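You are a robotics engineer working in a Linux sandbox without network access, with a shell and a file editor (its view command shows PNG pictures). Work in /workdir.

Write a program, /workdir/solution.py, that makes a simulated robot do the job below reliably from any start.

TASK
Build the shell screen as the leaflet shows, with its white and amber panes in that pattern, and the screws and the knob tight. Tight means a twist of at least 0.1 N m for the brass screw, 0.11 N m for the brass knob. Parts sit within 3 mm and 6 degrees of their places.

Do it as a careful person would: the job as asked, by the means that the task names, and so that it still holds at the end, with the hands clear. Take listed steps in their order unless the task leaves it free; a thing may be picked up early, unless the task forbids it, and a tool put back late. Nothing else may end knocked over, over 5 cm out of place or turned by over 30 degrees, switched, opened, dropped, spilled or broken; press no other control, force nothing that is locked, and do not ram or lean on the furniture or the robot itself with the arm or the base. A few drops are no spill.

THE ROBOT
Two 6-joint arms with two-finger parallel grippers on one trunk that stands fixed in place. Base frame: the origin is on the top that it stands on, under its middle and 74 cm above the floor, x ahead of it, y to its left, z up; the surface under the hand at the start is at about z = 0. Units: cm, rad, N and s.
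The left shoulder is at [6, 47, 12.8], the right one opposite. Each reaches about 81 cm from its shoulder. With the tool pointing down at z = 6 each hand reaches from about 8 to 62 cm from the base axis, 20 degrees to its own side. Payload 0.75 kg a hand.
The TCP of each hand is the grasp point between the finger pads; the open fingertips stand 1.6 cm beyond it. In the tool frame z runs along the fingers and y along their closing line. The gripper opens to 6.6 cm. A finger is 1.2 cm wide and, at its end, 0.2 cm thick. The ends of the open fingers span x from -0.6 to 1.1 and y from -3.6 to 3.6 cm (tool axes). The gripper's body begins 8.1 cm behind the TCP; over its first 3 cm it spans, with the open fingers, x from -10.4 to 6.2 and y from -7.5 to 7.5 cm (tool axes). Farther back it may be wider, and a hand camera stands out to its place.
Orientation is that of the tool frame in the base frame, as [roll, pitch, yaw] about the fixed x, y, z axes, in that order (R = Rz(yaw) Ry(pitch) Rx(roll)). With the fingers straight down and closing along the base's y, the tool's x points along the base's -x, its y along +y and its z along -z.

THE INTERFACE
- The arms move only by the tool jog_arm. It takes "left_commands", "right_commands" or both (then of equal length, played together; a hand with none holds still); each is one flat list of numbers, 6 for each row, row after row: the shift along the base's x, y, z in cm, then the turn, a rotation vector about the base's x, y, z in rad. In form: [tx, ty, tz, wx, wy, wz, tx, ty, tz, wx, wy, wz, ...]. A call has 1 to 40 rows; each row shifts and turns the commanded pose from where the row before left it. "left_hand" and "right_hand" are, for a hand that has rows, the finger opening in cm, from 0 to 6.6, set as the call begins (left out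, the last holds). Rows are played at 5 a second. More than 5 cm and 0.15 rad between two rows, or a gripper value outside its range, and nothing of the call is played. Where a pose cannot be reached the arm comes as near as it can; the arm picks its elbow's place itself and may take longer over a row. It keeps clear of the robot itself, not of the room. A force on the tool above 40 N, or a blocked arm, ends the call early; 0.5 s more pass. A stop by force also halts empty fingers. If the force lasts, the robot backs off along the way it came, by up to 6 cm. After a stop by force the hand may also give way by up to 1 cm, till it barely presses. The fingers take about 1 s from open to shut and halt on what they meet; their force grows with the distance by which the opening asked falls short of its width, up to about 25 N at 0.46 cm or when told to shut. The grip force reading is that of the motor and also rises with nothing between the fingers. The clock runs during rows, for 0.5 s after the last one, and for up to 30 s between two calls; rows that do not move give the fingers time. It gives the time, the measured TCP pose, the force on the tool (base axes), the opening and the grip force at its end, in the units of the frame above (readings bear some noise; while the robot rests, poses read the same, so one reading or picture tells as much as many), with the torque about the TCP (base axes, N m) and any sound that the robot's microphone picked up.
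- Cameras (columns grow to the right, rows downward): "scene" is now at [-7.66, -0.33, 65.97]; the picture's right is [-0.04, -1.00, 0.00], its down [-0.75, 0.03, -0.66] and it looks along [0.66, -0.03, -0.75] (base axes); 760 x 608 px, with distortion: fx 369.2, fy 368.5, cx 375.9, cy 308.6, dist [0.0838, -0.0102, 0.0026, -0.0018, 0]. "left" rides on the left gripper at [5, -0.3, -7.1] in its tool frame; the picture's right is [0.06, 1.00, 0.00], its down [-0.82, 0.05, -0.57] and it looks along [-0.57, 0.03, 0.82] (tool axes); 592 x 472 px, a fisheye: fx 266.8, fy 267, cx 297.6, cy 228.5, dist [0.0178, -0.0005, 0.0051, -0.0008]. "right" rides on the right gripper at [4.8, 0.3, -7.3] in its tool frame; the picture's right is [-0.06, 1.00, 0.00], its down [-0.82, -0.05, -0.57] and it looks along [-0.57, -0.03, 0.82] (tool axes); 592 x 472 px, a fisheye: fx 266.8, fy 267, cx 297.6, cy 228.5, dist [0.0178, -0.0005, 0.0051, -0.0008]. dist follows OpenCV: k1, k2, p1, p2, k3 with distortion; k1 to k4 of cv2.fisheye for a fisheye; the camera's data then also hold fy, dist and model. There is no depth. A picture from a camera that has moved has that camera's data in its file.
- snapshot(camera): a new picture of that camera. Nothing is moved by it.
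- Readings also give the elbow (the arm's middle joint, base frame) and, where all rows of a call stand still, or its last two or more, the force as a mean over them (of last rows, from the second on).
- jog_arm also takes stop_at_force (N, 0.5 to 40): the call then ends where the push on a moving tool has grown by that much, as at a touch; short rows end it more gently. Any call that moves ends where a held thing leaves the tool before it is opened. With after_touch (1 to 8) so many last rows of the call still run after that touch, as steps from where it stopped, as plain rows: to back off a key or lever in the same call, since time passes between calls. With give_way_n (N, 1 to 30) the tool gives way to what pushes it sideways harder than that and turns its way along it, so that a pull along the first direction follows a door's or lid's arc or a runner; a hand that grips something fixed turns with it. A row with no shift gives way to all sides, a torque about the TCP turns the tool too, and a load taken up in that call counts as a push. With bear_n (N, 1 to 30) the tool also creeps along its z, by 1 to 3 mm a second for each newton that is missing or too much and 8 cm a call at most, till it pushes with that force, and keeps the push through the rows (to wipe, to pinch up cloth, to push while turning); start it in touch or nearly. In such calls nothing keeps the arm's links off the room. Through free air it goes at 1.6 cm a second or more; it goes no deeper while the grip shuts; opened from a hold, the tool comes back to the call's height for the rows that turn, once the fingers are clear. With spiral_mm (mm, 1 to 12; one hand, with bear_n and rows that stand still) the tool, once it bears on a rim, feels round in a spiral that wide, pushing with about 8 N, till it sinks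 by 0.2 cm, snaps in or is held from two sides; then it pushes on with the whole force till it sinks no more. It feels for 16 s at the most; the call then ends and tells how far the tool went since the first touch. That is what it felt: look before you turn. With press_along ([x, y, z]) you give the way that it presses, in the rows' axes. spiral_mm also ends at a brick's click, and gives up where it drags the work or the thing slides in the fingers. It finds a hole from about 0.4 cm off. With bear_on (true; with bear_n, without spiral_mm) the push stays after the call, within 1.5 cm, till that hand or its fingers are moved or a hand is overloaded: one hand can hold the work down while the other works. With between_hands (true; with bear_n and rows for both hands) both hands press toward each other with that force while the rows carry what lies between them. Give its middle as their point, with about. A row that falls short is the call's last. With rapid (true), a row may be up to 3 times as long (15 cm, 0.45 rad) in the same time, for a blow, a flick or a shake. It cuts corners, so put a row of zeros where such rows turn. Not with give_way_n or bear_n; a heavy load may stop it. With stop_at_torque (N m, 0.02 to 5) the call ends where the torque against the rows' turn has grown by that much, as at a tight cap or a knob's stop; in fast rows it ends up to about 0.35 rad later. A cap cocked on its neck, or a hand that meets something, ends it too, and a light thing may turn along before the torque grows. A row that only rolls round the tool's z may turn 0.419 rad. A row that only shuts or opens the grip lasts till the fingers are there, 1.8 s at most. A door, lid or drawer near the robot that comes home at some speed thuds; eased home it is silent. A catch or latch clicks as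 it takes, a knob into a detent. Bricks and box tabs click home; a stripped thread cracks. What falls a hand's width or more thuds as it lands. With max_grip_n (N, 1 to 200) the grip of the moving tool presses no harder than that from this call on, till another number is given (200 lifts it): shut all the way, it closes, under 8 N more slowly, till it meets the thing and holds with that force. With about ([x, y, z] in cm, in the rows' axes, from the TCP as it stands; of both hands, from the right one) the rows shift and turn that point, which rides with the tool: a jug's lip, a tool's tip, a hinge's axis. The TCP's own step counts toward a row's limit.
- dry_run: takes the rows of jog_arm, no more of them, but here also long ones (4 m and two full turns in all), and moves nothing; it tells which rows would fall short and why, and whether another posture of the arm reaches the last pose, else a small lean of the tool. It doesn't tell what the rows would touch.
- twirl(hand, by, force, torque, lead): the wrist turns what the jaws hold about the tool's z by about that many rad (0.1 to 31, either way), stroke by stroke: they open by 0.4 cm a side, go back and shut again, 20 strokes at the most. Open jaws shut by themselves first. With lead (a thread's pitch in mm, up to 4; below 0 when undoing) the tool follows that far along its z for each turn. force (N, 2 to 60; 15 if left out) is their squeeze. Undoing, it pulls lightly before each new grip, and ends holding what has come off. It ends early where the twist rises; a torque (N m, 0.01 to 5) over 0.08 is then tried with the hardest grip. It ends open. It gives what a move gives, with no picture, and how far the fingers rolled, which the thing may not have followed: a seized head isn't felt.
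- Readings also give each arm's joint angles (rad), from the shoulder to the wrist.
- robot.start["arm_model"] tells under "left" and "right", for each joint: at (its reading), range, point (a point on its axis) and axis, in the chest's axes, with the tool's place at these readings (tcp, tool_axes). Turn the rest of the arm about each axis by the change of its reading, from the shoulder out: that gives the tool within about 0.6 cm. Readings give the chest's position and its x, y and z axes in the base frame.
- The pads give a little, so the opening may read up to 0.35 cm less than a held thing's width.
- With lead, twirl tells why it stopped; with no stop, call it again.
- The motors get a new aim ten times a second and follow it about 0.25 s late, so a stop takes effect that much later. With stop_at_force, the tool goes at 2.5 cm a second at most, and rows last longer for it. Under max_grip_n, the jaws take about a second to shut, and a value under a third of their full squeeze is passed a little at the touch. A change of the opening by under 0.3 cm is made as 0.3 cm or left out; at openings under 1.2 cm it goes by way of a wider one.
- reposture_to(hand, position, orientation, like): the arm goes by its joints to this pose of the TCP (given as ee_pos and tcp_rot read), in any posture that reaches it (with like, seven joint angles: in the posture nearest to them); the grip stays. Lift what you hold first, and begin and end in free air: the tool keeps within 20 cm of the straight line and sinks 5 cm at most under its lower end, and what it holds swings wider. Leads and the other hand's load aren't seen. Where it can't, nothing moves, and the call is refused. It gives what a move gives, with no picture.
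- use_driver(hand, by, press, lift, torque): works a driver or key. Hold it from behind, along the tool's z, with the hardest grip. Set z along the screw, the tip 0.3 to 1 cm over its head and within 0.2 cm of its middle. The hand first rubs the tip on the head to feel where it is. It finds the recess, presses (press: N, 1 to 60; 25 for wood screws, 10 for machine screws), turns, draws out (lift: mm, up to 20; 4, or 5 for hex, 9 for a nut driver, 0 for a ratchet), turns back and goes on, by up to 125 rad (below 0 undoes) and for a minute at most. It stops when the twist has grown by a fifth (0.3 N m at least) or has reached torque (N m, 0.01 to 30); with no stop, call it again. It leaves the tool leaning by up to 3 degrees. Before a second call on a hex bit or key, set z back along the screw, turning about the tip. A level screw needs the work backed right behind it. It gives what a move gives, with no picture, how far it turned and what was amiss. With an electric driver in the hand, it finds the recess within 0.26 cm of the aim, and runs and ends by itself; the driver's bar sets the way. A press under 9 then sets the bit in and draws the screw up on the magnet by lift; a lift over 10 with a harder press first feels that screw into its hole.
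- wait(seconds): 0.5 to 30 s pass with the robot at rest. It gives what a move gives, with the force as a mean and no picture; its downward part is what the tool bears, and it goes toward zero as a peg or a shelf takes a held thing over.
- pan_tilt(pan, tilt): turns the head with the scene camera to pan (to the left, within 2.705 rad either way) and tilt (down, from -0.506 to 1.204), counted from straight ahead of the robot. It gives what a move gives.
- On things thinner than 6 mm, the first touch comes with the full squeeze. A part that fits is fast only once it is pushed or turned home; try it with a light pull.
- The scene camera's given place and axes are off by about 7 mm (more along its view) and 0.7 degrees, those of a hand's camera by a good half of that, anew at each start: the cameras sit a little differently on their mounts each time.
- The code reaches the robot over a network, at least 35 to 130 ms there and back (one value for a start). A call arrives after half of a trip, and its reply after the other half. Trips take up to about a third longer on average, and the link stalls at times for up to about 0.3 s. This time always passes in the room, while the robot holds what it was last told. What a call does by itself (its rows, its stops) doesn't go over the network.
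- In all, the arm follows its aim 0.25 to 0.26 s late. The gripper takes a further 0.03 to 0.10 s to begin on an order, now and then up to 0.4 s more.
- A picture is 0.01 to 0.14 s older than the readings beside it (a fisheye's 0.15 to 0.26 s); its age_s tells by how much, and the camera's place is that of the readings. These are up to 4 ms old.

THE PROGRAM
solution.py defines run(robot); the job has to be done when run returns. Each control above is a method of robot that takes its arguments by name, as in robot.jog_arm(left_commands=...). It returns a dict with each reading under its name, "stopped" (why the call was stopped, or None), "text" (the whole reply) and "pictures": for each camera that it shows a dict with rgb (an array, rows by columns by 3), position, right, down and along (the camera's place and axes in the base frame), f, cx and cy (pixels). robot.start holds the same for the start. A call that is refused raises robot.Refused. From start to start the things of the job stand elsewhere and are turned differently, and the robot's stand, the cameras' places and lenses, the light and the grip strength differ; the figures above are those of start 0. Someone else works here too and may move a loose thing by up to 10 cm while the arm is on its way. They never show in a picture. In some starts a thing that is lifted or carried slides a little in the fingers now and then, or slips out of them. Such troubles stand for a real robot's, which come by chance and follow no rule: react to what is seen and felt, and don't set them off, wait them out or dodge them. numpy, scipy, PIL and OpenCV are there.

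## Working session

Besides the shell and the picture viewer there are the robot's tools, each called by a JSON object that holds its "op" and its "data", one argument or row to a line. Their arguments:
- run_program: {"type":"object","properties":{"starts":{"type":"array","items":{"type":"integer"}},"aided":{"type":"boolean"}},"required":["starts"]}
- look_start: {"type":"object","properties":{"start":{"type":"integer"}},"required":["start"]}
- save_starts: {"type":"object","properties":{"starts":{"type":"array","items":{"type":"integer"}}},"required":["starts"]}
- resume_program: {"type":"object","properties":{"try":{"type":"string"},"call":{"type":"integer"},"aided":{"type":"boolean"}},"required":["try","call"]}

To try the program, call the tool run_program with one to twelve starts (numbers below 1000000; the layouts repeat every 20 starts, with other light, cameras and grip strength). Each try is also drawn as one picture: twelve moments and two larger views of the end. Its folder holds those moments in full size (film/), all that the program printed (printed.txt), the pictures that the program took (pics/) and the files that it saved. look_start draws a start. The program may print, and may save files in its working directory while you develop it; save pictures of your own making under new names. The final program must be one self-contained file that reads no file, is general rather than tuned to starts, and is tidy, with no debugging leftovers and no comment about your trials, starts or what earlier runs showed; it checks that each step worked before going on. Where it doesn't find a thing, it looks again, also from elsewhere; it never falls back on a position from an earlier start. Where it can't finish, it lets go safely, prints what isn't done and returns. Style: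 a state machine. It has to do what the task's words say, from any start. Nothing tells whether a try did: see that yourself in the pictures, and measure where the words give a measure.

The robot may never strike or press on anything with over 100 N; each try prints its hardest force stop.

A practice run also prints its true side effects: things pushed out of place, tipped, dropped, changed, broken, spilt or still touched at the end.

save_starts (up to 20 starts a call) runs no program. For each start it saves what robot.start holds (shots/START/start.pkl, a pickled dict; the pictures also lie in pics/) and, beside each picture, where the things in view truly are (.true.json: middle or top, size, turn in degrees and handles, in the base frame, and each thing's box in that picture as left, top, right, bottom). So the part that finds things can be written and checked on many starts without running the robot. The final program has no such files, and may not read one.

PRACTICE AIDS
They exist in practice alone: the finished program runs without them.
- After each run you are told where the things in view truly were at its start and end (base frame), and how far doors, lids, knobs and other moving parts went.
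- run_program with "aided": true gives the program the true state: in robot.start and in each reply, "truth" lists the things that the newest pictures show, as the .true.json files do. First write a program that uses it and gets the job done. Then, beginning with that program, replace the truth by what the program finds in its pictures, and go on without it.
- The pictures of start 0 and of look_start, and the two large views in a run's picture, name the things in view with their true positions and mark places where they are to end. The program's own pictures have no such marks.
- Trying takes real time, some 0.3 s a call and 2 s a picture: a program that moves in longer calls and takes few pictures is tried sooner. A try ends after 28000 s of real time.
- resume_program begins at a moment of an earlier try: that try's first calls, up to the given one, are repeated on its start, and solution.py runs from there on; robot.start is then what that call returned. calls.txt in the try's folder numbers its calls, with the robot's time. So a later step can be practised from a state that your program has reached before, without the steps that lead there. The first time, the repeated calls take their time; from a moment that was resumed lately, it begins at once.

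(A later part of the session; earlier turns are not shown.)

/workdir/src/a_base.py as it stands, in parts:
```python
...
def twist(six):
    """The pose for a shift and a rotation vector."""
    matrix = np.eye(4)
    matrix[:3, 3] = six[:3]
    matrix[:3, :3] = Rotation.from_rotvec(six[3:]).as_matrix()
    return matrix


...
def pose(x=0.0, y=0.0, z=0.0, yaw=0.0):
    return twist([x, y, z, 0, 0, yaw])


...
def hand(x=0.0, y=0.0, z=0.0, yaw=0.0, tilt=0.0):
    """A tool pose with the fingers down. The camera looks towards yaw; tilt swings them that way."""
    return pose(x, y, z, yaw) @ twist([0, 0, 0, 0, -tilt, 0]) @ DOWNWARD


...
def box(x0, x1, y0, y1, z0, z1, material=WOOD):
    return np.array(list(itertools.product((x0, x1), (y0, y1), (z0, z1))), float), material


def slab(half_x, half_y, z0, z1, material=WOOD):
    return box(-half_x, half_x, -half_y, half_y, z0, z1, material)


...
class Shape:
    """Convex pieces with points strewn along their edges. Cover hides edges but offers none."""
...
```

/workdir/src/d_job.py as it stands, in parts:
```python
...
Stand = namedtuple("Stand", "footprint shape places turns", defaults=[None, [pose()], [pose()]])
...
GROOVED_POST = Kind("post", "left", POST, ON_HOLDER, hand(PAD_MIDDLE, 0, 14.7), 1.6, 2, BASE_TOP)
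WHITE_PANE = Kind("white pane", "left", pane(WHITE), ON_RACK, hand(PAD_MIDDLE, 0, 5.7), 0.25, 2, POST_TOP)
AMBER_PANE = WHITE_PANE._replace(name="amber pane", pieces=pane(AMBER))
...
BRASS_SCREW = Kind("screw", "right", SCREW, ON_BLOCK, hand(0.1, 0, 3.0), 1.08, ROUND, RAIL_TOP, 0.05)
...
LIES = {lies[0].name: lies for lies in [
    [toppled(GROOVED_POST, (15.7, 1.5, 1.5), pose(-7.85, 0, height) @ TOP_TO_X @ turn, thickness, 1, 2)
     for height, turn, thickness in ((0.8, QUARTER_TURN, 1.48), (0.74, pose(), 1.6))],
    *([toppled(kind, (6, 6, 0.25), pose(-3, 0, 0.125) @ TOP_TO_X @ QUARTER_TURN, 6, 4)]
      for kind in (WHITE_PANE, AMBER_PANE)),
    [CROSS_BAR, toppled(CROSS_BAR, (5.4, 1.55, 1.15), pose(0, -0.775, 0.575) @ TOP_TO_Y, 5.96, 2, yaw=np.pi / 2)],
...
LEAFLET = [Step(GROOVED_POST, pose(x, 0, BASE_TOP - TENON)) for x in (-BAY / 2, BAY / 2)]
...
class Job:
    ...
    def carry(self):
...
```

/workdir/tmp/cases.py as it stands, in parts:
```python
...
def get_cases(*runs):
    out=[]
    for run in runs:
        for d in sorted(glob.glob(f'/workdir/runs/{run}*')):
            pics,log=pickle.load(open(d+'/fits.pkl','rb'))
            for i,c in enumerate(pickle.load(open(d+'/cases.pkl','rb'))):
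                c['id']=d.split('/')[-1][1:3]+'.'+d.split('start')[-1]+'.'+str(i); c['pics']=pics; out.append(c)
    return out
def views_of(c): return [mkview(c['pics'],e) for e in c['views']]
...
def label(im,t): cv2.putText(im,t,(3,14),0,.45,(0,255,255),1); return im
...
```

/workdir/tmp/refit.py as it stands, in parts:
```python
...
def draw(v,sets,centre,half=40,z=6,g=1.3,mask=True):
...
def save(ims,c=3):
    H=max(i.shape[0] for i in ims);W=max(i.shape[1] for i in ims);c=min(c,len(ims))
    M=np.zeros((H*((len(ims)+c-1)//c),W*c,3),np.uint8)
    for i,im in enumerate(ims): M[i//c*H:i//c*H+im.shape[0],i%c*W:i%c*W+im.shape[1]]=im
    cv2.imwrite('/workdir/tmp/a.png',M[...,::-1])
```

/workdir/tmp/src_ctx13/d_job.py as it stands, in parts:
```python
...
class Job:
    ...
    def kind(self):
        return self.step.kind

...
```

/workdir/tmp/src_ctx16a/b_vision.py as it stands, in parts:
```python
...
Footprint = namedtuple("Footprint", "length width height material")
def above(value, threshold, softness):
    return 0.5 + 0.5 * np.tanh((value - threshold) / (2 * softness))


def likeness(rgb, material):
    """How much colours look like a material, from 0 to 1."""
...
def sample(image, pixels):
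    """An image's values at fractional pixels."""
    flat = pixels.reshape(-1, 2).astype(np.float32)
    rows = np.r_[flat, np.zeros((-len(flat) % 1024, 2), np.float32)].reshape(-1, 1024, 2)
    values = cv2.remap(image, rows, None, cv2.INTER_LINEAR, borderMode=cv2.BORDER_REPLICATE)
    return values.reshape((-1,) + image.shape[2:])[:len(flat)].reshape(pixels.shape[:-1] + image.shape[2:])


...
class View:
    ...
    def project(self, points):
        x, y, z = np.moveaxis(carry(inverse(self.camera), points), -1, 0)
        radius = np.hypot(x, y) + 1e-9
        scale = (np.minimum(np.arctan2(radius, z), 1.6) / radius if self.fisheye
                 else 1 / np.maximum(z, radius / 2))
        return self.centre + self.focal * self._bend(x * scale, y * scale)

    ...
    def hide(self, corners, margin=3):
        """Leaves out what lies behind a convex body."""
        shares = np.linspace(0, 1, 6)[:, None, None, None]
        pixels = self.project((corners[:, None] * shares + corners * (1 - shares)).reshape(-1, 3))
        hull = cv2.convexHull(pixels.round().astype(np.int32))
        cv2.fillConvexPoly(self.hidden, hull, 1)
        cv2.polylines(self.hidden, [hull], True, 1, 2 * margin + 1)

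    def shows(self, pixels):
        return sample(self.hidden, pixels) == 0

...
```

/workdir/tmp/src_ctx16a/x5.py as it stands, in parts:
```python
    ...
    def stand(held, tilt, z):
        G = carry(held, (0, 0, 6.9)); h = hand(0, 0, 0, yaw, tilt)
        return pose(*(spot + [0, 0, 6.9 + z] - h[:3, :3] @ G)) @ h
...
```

View /workdir/tmp/a.png

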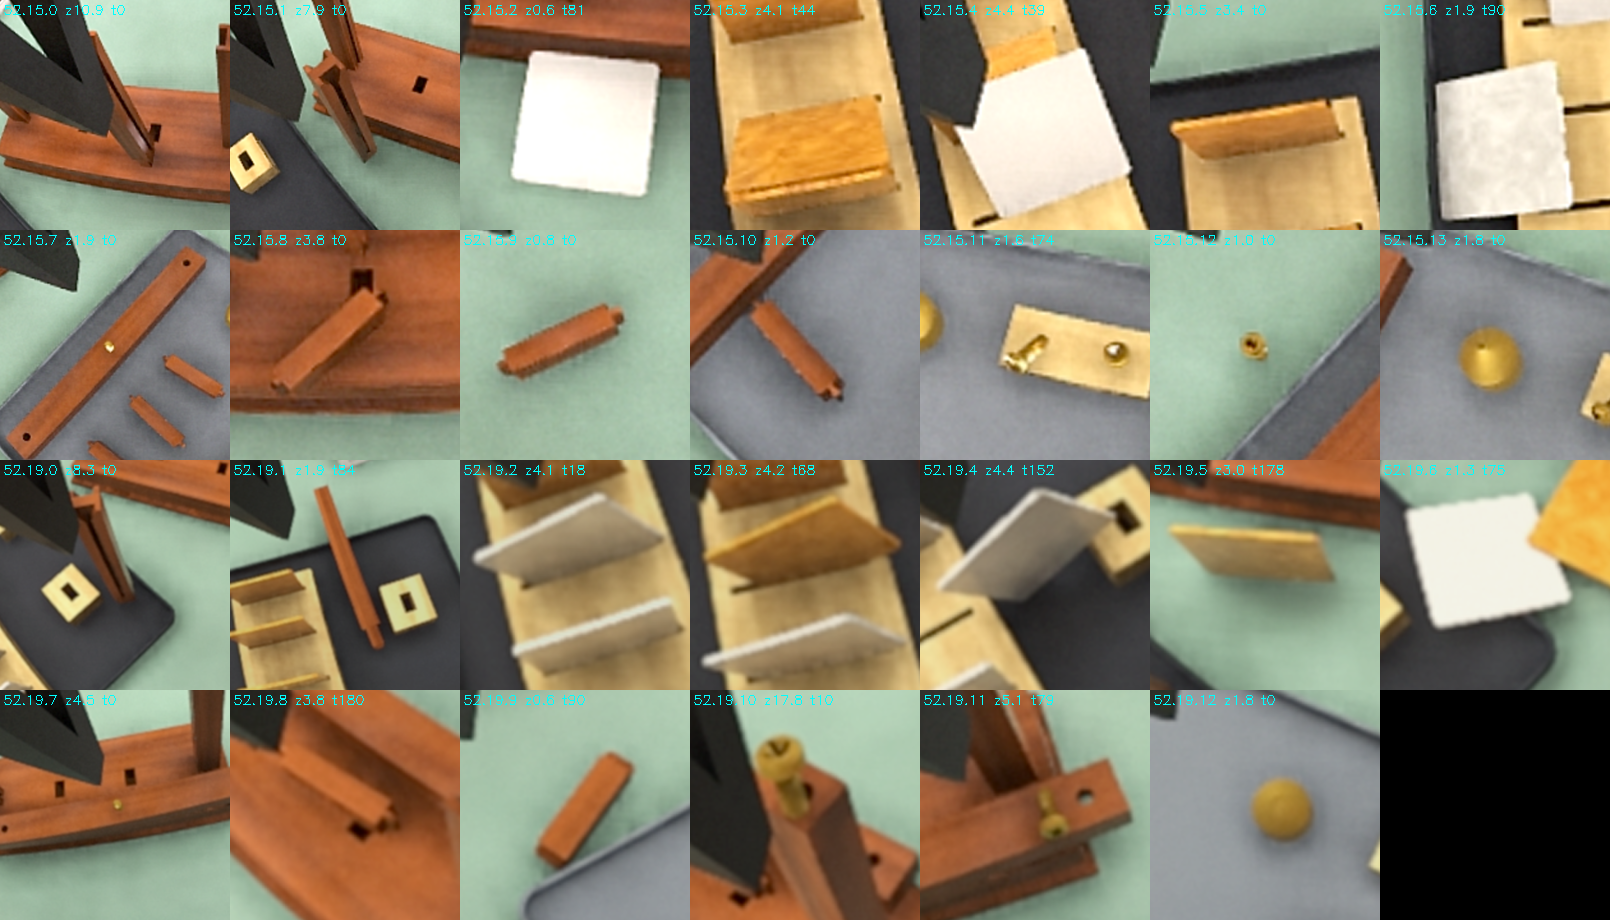

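```bash
cd /workdir; cp -r src tmp/src_ctx17a
cat > tmp/nov.py <<'E'
exec(open('/workdir/tmp/cases.py').read())
def novelty(earlier, view):
    old, new = (np.log(cv2.GaussianBlur(each.rgb, (0, 0), 0.7) + 25) for each in (earlier, view))
    near = np.ones((3, 3))
    return above(np.maximum(new - cv2.dilate(old, near), cv2.erode(old, near) - new).max(-1), 0.1, 0.02)
if sys.argv[0].endswith('nov.py'):
    ims=[]
    for c in get_cases(*sys.argv[1:]):
        b,a,*_=views_of(c); kind=LEAFLET[c['step']].kind; m=LIES[kind.name][0].stand.footprint.material
        n=novelty(b,a); l=likeness(a.rgb,m)
        im=a.rgb*0.45; im[...,0]+=140*n*l; im[...,1]+=140*n*l; im[...,2]+=140*n*(1-l)
        p=a.project(np.array(c['truth']['centre']))
        im=np.clip(im,0,255).astype(np.uint8); cv2.circle(im,tuple(p.astype(int)),22,(255,0,0),1)
        ims.append(label(np.ascontiguousarray(im[230:500,140:620]),c['id']+' '+kind.name))
    save(ims,4)
E
python3 tmp/nov.py 052
```

```text
(no output)
```

View /workdir/tmp/a.png

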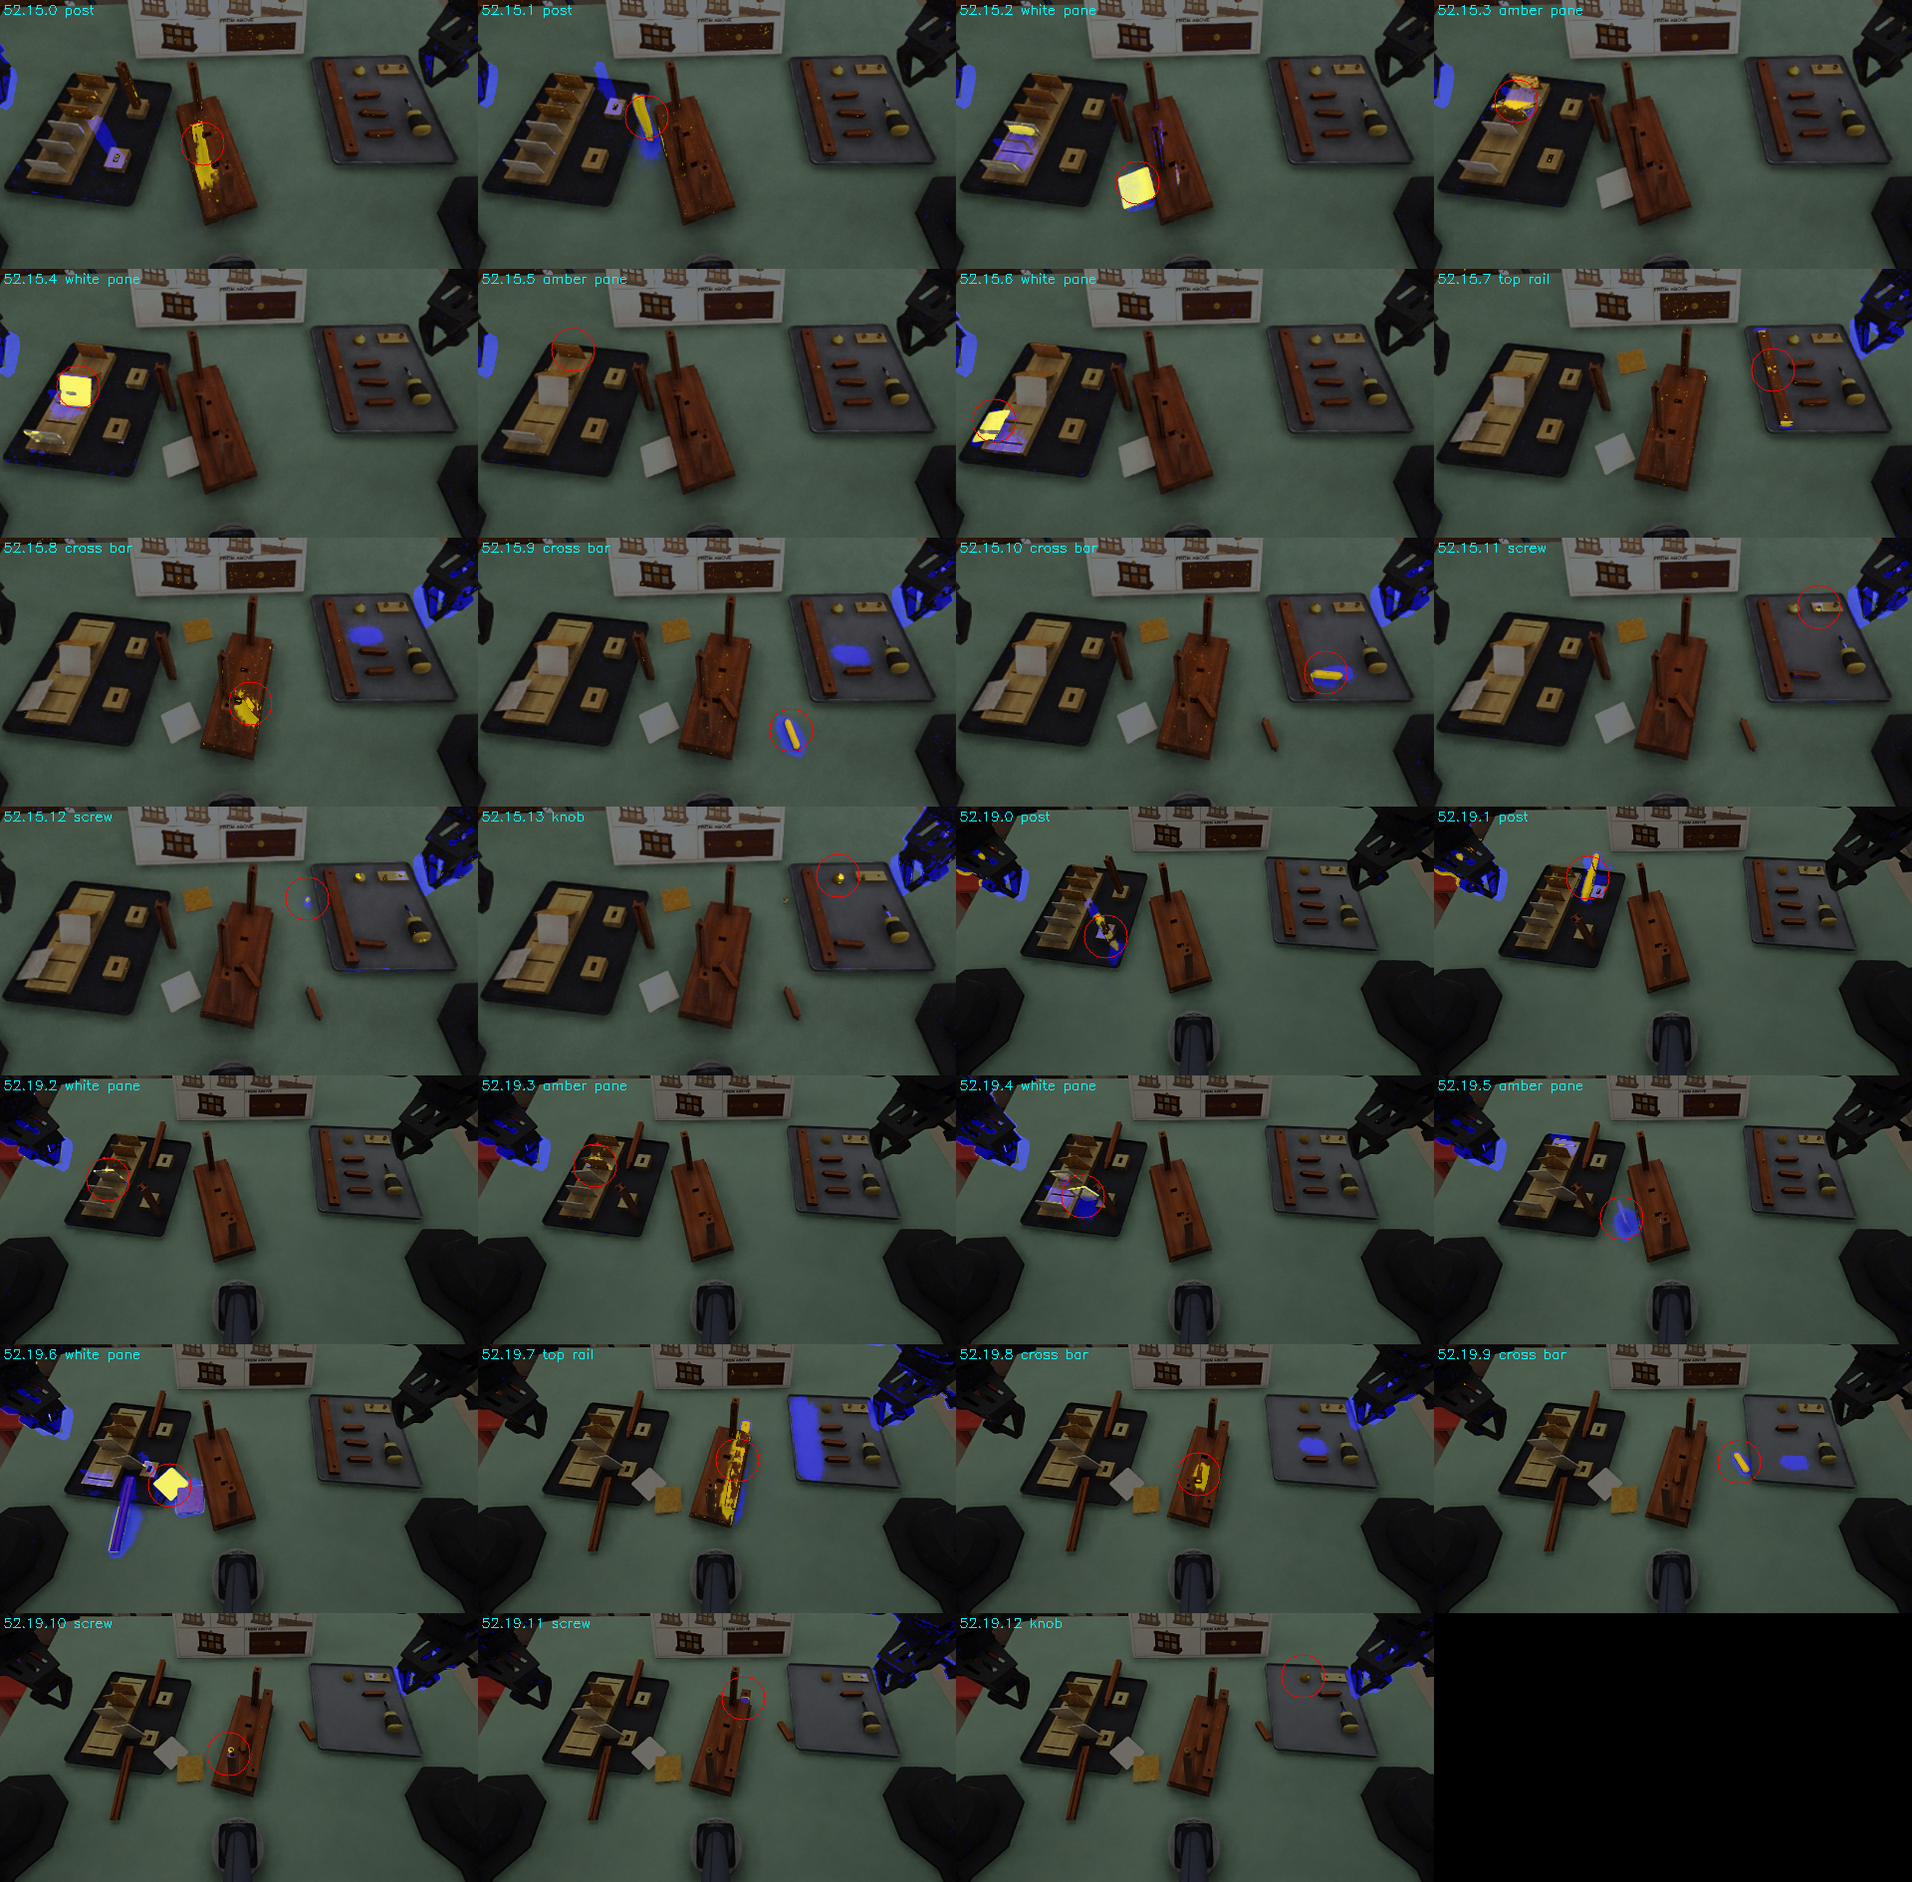

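```bash
cd /workdir; cat > tmp/loc_new.py <<'E'
def novelty(earlier, view):
    """How far each pixel differs from those about it in an earlier view, from 0 to 1."""
    old, new = (np.log(cv2.GaussianBlur(each.rgb, (0, 0), 0.7) + 25) for each in (earlier, view))
    near = np.ones((3, 3))
    return above(np.maximum(new - cv2.dilate(old, near), cv2.erode(old, near) - new).max(-1), 0.1, 0.02)


def silhouette_match(view, hints, block, centres, turns, blur):
    """For each pose of a block, how much of its silhouette bounds a hinted patch in a view, from 0 to 1."""
    pick = slice(None, None, len(block.points) // 100 + 1)
    points, tangents, faces = block.points[pick], block.tangents[pick], block.faces[pick]
    sights = np.einsum("kj,kji->ki", view.camera[:3, 3] - centres, turns)[:, None] - points
    which, index = np.nonzero(np.einsum("nfj,knj->knf", faces, sights).prod(2) < 0)
    outward = np.cross(tangents[index], sights[which, index])
    outward /= np.linalg.norm(outward, axis=1, keepdims=True) * np.sign((outward * faces[index].sum(1)).sum(1))[:, None]
    probes = points[index] + np.array([-blur, blur])[:, None, None] * outward
    pixels = view.project(np.einsum("nij,pnj->pni", turns[which], probes) + centres[which])
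    scale = view.focal[0] / np.linalg.norm(view.camera[:3, 3] - centres.mean(0))
    inside, outside = sample(cv2.GaussianBlur(np.dstack([np.log(view.rgb + 25), hints]), (0, 0), 0.6 * blur * scale), pixels)
    contrast = np.linalg.norm((inside - outside)[:, :3], axis=1)
    match = np.where(view.shows(pixels[0]), inside[:, 3] * contrast / (contrast + 0.25), HIDDEN)
    return np.bincount(which, match, len(centres)) / np.maximum(np.bincount(which, None, len(centres)), 1)

HIDDEN = 0.15
def rummage(clues, footprint, eye, spot, N=2500):
    """Where a block rests, perhaps raised and tilted, near the line of sight from an eye to a spot.

    Each clue is a view with a map of where the block may be in it.
    """
    random, half = np.random.default_rng(0), np.array(footprint[:3]) / 2
    block = Shape([slab(half[0], half[1], -half[2], half[2])])
    tilts = random.normal(0, 0.45, (N, 3)) * [1, 1, 0] * random.choice([0.05, 1], (N, 1))
    turns = Rotation.from_euler("z", random.uniform(0, np.pi, (N, 1))) * Rotation.from_rotvec(tilts)
    heights = np.abs(turns.as_matrix()[:, 2]) @ half + random.uniform(0, 3.2, N)
    centres = spot + np.outer((heights - spot[2]) / (eye - spot)[2], eye - spot)
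    centres[:, :2] += random.normal(0, 0.4 + 0.2 * half.max(), (N, 2))
    arms = np.linalg.norm(half) ** 2 - half ** 2
    for blur in np.geomspace(np.clip(0.15 * half.max(), 0.25, 0.6), 0.1, 6):
        matrices = turns.as_matrix()
        scores = np.mean([silhouette_match(view, hints, block, centres, matrices, blur) for view, hints in clues], 0)
        foot = centres[:, 2] - np.abs(matrices[:, 2]) @ half
        scores -= 0.05 * np.arccos(matrices[:, 2, 2]) + 0.3 * np.maximum(0, np.maximum(-0.2 - foot, foot - 3.5))
        best = np.argsort(-scores)[:30]
        found, score = twist(np.r_[centres[best[0]], turns[best[0]].as_rotvec()]), scores[best[0]]
        best = np.tile(best, 25)
        noise = random.normal(0, blur, (len(best), 6)) * random.uniform(0.2, 1, (len(best), 1)) * (np.arange(len(best)) >= 30)[:, None]
        centres, turns = centres[best] + noise[:, :3], turns[best] * Rotation.from_rotvec(noise[:, 3:] / np.sqrt(arms))
    return found @ pose(z=-half[2]), score
E
cat > tmp/loc.py <<'E'
exec(open('/workdir/tmp/cases.py').read())
exec(open('/workdir/tmp/loc_new.py').read())
import time
def up(kind,size): return kind._replace(stand=Stand(Footprint(*size,kind.pieces[0][1]),turns=turns(2)[:1]))
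for k,s in ((GROOVED_POST,(1.5,1.6,15.7)),(WHITE_PANE,(6,.25,6)),(AMBER_PANE,(6,.25,6)),(BRASS_SCREW,(.9,.9,2))):
    if len([l for l in LIES[k.name] if not l.toppled])==0: LIES[k.name].append(up(k,s))
def suspects(head,hints,footprint,count=3):
    x,y=np.meshgrid(np.arange(-2,50,.25),np.arange(-56,56,.25))
    px=head.project(np.stack([x,y,np.ones_like(x)],-1))
    plan=sample(hints,px)*head.shows(px)
    plan=cv2.GaussianBlur(plan,(0,0),max(footprint[:3])/1.2)
    out=[]
    while len(out)<count and plan.max()>0.02:
        p=np.unravel_index(plan.argmax(),plan.shape); out.append((np.array([x[p],y[p],1]),plan[p]))
        plan[np.hypot(x-x[p],y-y[p])<max(footprint[:3])/2+2]=0
    return out
args=[a for a in sys.argv[1:] if '.' not in a]; only=[a for a in sys.argv[1:] if '.' in a]
ims=[]
for c in get_cases(*args):
    if only and c['id'] not in only: continue
    b,a,*hs=views_of(c); kind=LEAFLET[c['step']].kind; lies=LIES[kind.name]; fp=lies[0].stand.footprint
    for sg in (1,-1): a.hide(carry(hand(22,31*sg,26,-.6*sg),box(-12,7,-9,9,-40,3)[0]))
    hints=novelty(b,a)*(0.25+0.75*likeness(a.rgb,fp.material))
    t=np.array(c['truth']['centre']); eye=a.camera[:3,3]; tp=t+(1-t[2])/(eye-t)[2]*(eye-t)
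    sus=suspects(a,hints,fp); ds=[np.linalg.norm(s-tp) for s,_ in sus]
    spot=next((s for (s,_),d in zip(sus,ds) if d<max(fp[:3])/2+1),None)
    txt=' '.join(f'{d:.1f}/{v:.2f}' for d,(_,v) in zip(ds,sus))
    if spot is None: spot=tp+[.5,.5,0]; txt+=' NONE'
    clues=[(v,likeness(v.rgb,fp.material)) for v in hs]+[(a,cv2.dilate(hints,np.ones((3,3))))]
    t0=time.time(); res=[]
    for lie in lies:
        place,score=rummage(clues,lie.stand.footprint,eye,spot)
        res.append((score,place,lie))
    score,place,lie=max(res,key=lambda r:r[0]); f=lie.stand.footprint
    ctr=carry(place,(0,0,f.height/2))
    print(c['id'],kind.name,txt,'|',' '.join(f'{r[0]:.2f}' for r in res),'err',ctr-t,'tilt %.0f'%np.degrees(np.arccos(place[2,2])),c['truth']['tilt'],'%.1fs'%(time.time()-t0))
    blk=Shape([slab(f.length/2,f.width/2,0,f.height)])
    v=hs[0]; half=90 if c['step'] in (0,1,11) else 45
    im=draw(v,[(v.project(carry(place,blk.points[::2])),(255,0,255))],v.project(t),half,4,mask=False)
    ims.append(label(cv2.resize(im,(230,230),interpolation=cv2.INTER_AREA),f"{c['id']} {score:.2f}"))
save(ims,7)
E
time python3 tmp/loc.py 052
```

```text
52.15.0 post 4.0/0.28 5.9/0.11 19.5/0.09 | 0.36 0.36 0.45 err [-0.73  0.22 -1.14] tilt 2 0 2.2s
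52.15.1 post 1.9/0.28 8.2/0.12 11.8/0.10 | 0.32 0.32 0.45 err [ 5.17 -5.    1.43] tilt 1 0 2.1s
52.15.2 white pane 0.7/0.89 26.9/0.48 24.9/0.24 | 0.72 0.41 err [-0.75  0.16  0.08] tilt 4 81 1.3s
52.15.3 amber pane 2.9/0.43 6.1/0.03 5.8/0.02 | 0.32 0.37 err [-1.    0.23 -0.4 ] tilt 42 44 1.3s
52.15.4 white pane 2.2/0.87 3.2/0.24 6.0/0.22 | 0.49 0.48 err [-1.24  0.22  0.24] tilt 55 39 1.3s
52.15.5 amber pane  NONE | 0.19 0.29 err [-1.37  0.42  1.58] tilt 7 0 1.3s
52.15.6 white pane 0.7/0.64 5.7/0.24 5.1/0.22 | 0.54 0.51 err [-1.17  0.12  0.13] tilt 31 90 1.3s
52.15.7 top rail 12.2/0.02 | 0.21 0.26 err [-4.81  0.09  0.04] tilt 2 0 1.4s
52.15.8 cross bar 1.9/0.77 29.3/0.21 4.0/0.14 | 0.44 0.44 err [-0.36  0.22 -0.44] tilt 10 0 1.2s
52.15.9 cross bar 0.6/0.53 22.3/0.24 24.8/0.06 | 0.32 0.31 err [-0.6  -0.02  0.53] tilt 19 0 1.2s
52.15.10 cross bar 0.6/0.65 4.9/0.16 4.7/0.07 | 0.42 0.39 err [-0.19  0.14 -0.3 ] tilt 19 0 1.2s
52.15.11 screw 20.9/0.05 24.6/0.03 19.7/0.03 NONE | 0.27 0.34 err [-0.27  0.18 -0.03] tilt 16 74 1.3s
52.15.12 screw 0.1/0.45 37.6/0.10 18.7/0.06 | 0.24 0.30 err [-0.26 -0.01  0.11] tilt 17 0 1.3s
52.15.13 knob 41.0/0.04 10.7/0.03 44.8/0.03 NONE | 0.21 0.17 err [-0.09 -0.58 -0.63] tilt 14 0 1.3s
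52.19.0 post 4.7/0.13 5.1/0.09 14.6/0.03 | 0.25 0.25 0.32 err [ 0.71 -0.34  1.36] tilt 2 0 2.1s
52.19.1 post 1.3/0.35 9.1/0.16 8.5/0.07 | 0.50 0.50 0.32 err [ 0.86 -0.64  0.18] tilt 3 84 2.0s
52.19.2 white pane 3.4/0.04 | 0.15 0.28 err [ 1.68 -0.31  0.23] tilt 16 18 1.3s
52.19.3 amber pane 4.0/0.15 | 0.22 0.29 err [ 1.04 -0.18  0.22] tilt 13 68 1.2s
52.19.4 white pane 1.2/0.46 4.2/0.26 4.4/0.22 | 0.33 0.35 err [ 1.41 -0.07 -0.15] tilt 16 152 1.2s
52.19.5 amber pane 1.5/0.25 3.7/0.08 6.2/0.06 | 0.13 0.20 err [-0.52 -2.05 -0.18] tilt 20 178 1.2s
52.19.6 white pane 0.9/0.95 4.2/0.36 5.0/0.35 | 0.61 0.34 err [ 0.65 -0.36  0.12] tilt 17 75 1.2s
52.19.7 top rail 8.9/0.15 5.3/0.13 19.2/0.12 | 0.38 0.39 err [ 0.51 -0.03 -1.36] tilt 1 0 1.3s
52.19.8 cross bar 1.6/0.55 3.9/0.28 30.0/0.22 | 0.45 0.47 err [ 0.32 -1.46 -2.51] tilt 8 180 1.2s
52.19.9 cross bar 0.6/0.63 13.8/0.23 4.9/0.06 | 0.51 0.47 err [ 0.28 -0.55  0.01] tilt 1 90 1.2s
52.19.10 screw 0.9/0.47 57.8/0.04 29.3/0.03 | 0.13 0.19 err [  7.84  -0.07 -16.54] tilt 23 10 1.3s
52.19.11 screw 0.7/0.41 37.0/0.02 | 0.25 0.31 err [ 0.35 -0.92 -0.52] tilt 28 79 1.3s
52.19.12 knob  NONE | 0.16 0.15 err [ 0.99 -0.36 -0.87] tilt 6 0 1.2s
real	0m40.875s
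user	0m54.861s
sys	0m1.347s
```

View /workdir/tmp/a.png

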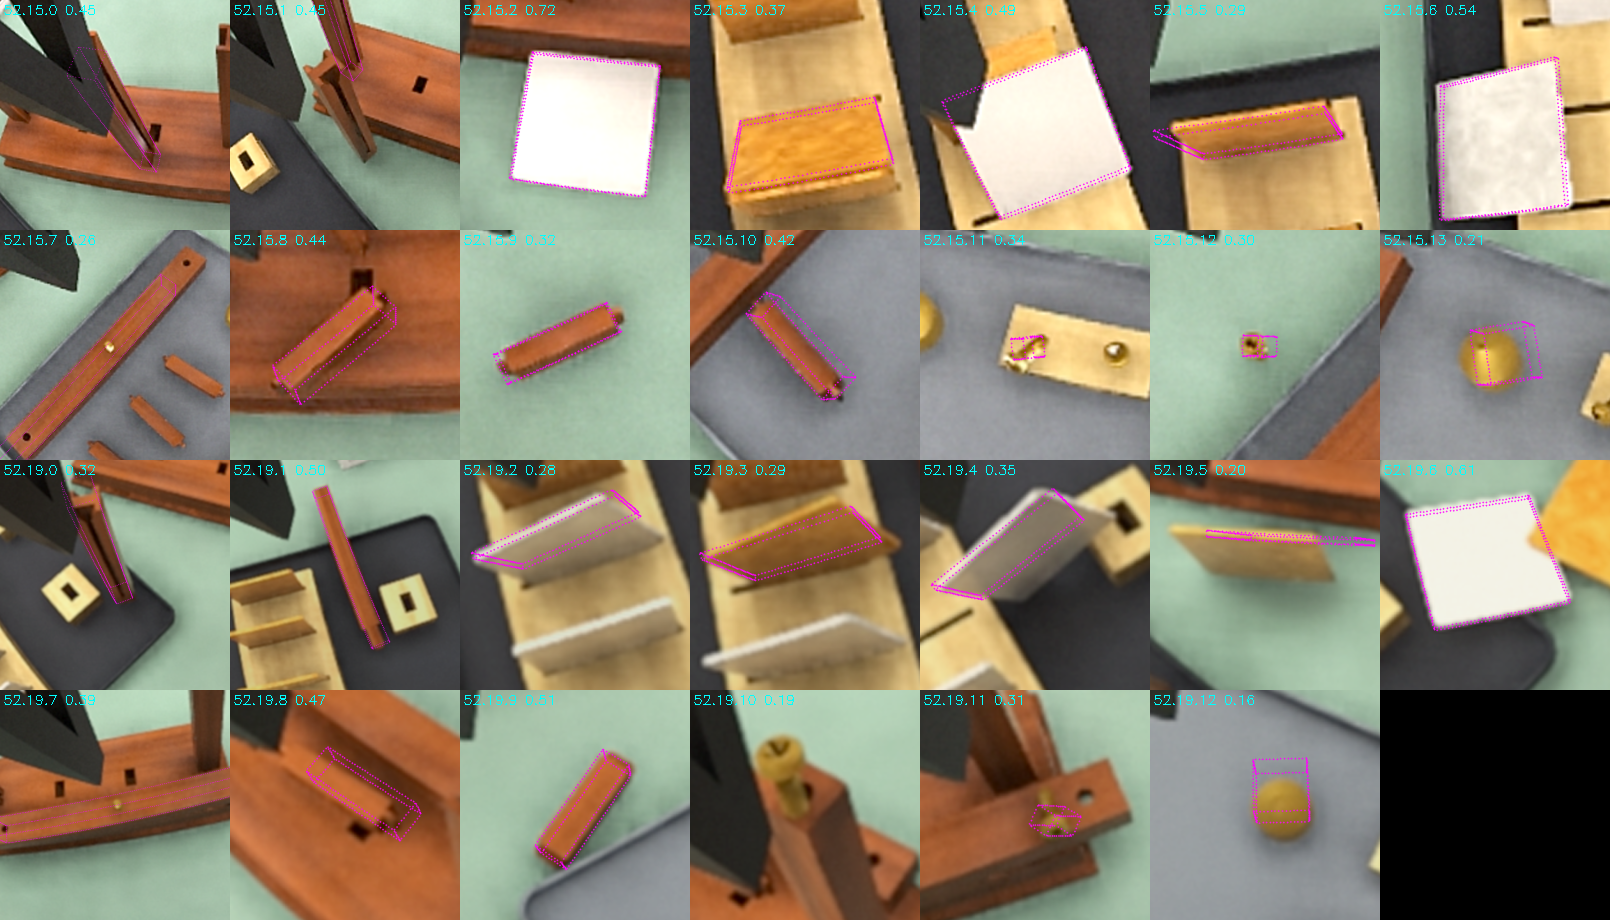

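```bash
cd /workdir; cat > tmp/lk.py <<'E'
exec(open('/workdir/tmp/cases.py').read())
ims=[]
for c in get_cases('052'):
    if c['id'] not in '52.15.3 52.15.5 52.19.2 52.19.3 52.19.4 52.19.5 52.15.11 52.19.11'.split(): continue
    b,a,*hs=views_of(c); kind=LEAFLET[c['step']].kind; t=np.array(c['truth']['centre'])
    for v in hs:
        p=v.project(t); ims.append(label(draw(v,[],p,45,2,mask=False),c['id']+' %s'%sample(v.rgb,p[None])[0].round()))
        l=likeness(v.rgb,kind.pieces[0][1]); v.rgb=np.dstack([l]*3)*255; ims.append(draw(v,[],p,45,2,mask=False))
save(ims,8)
E
python3 tmp/lk.py
```

```text
(no output)
```

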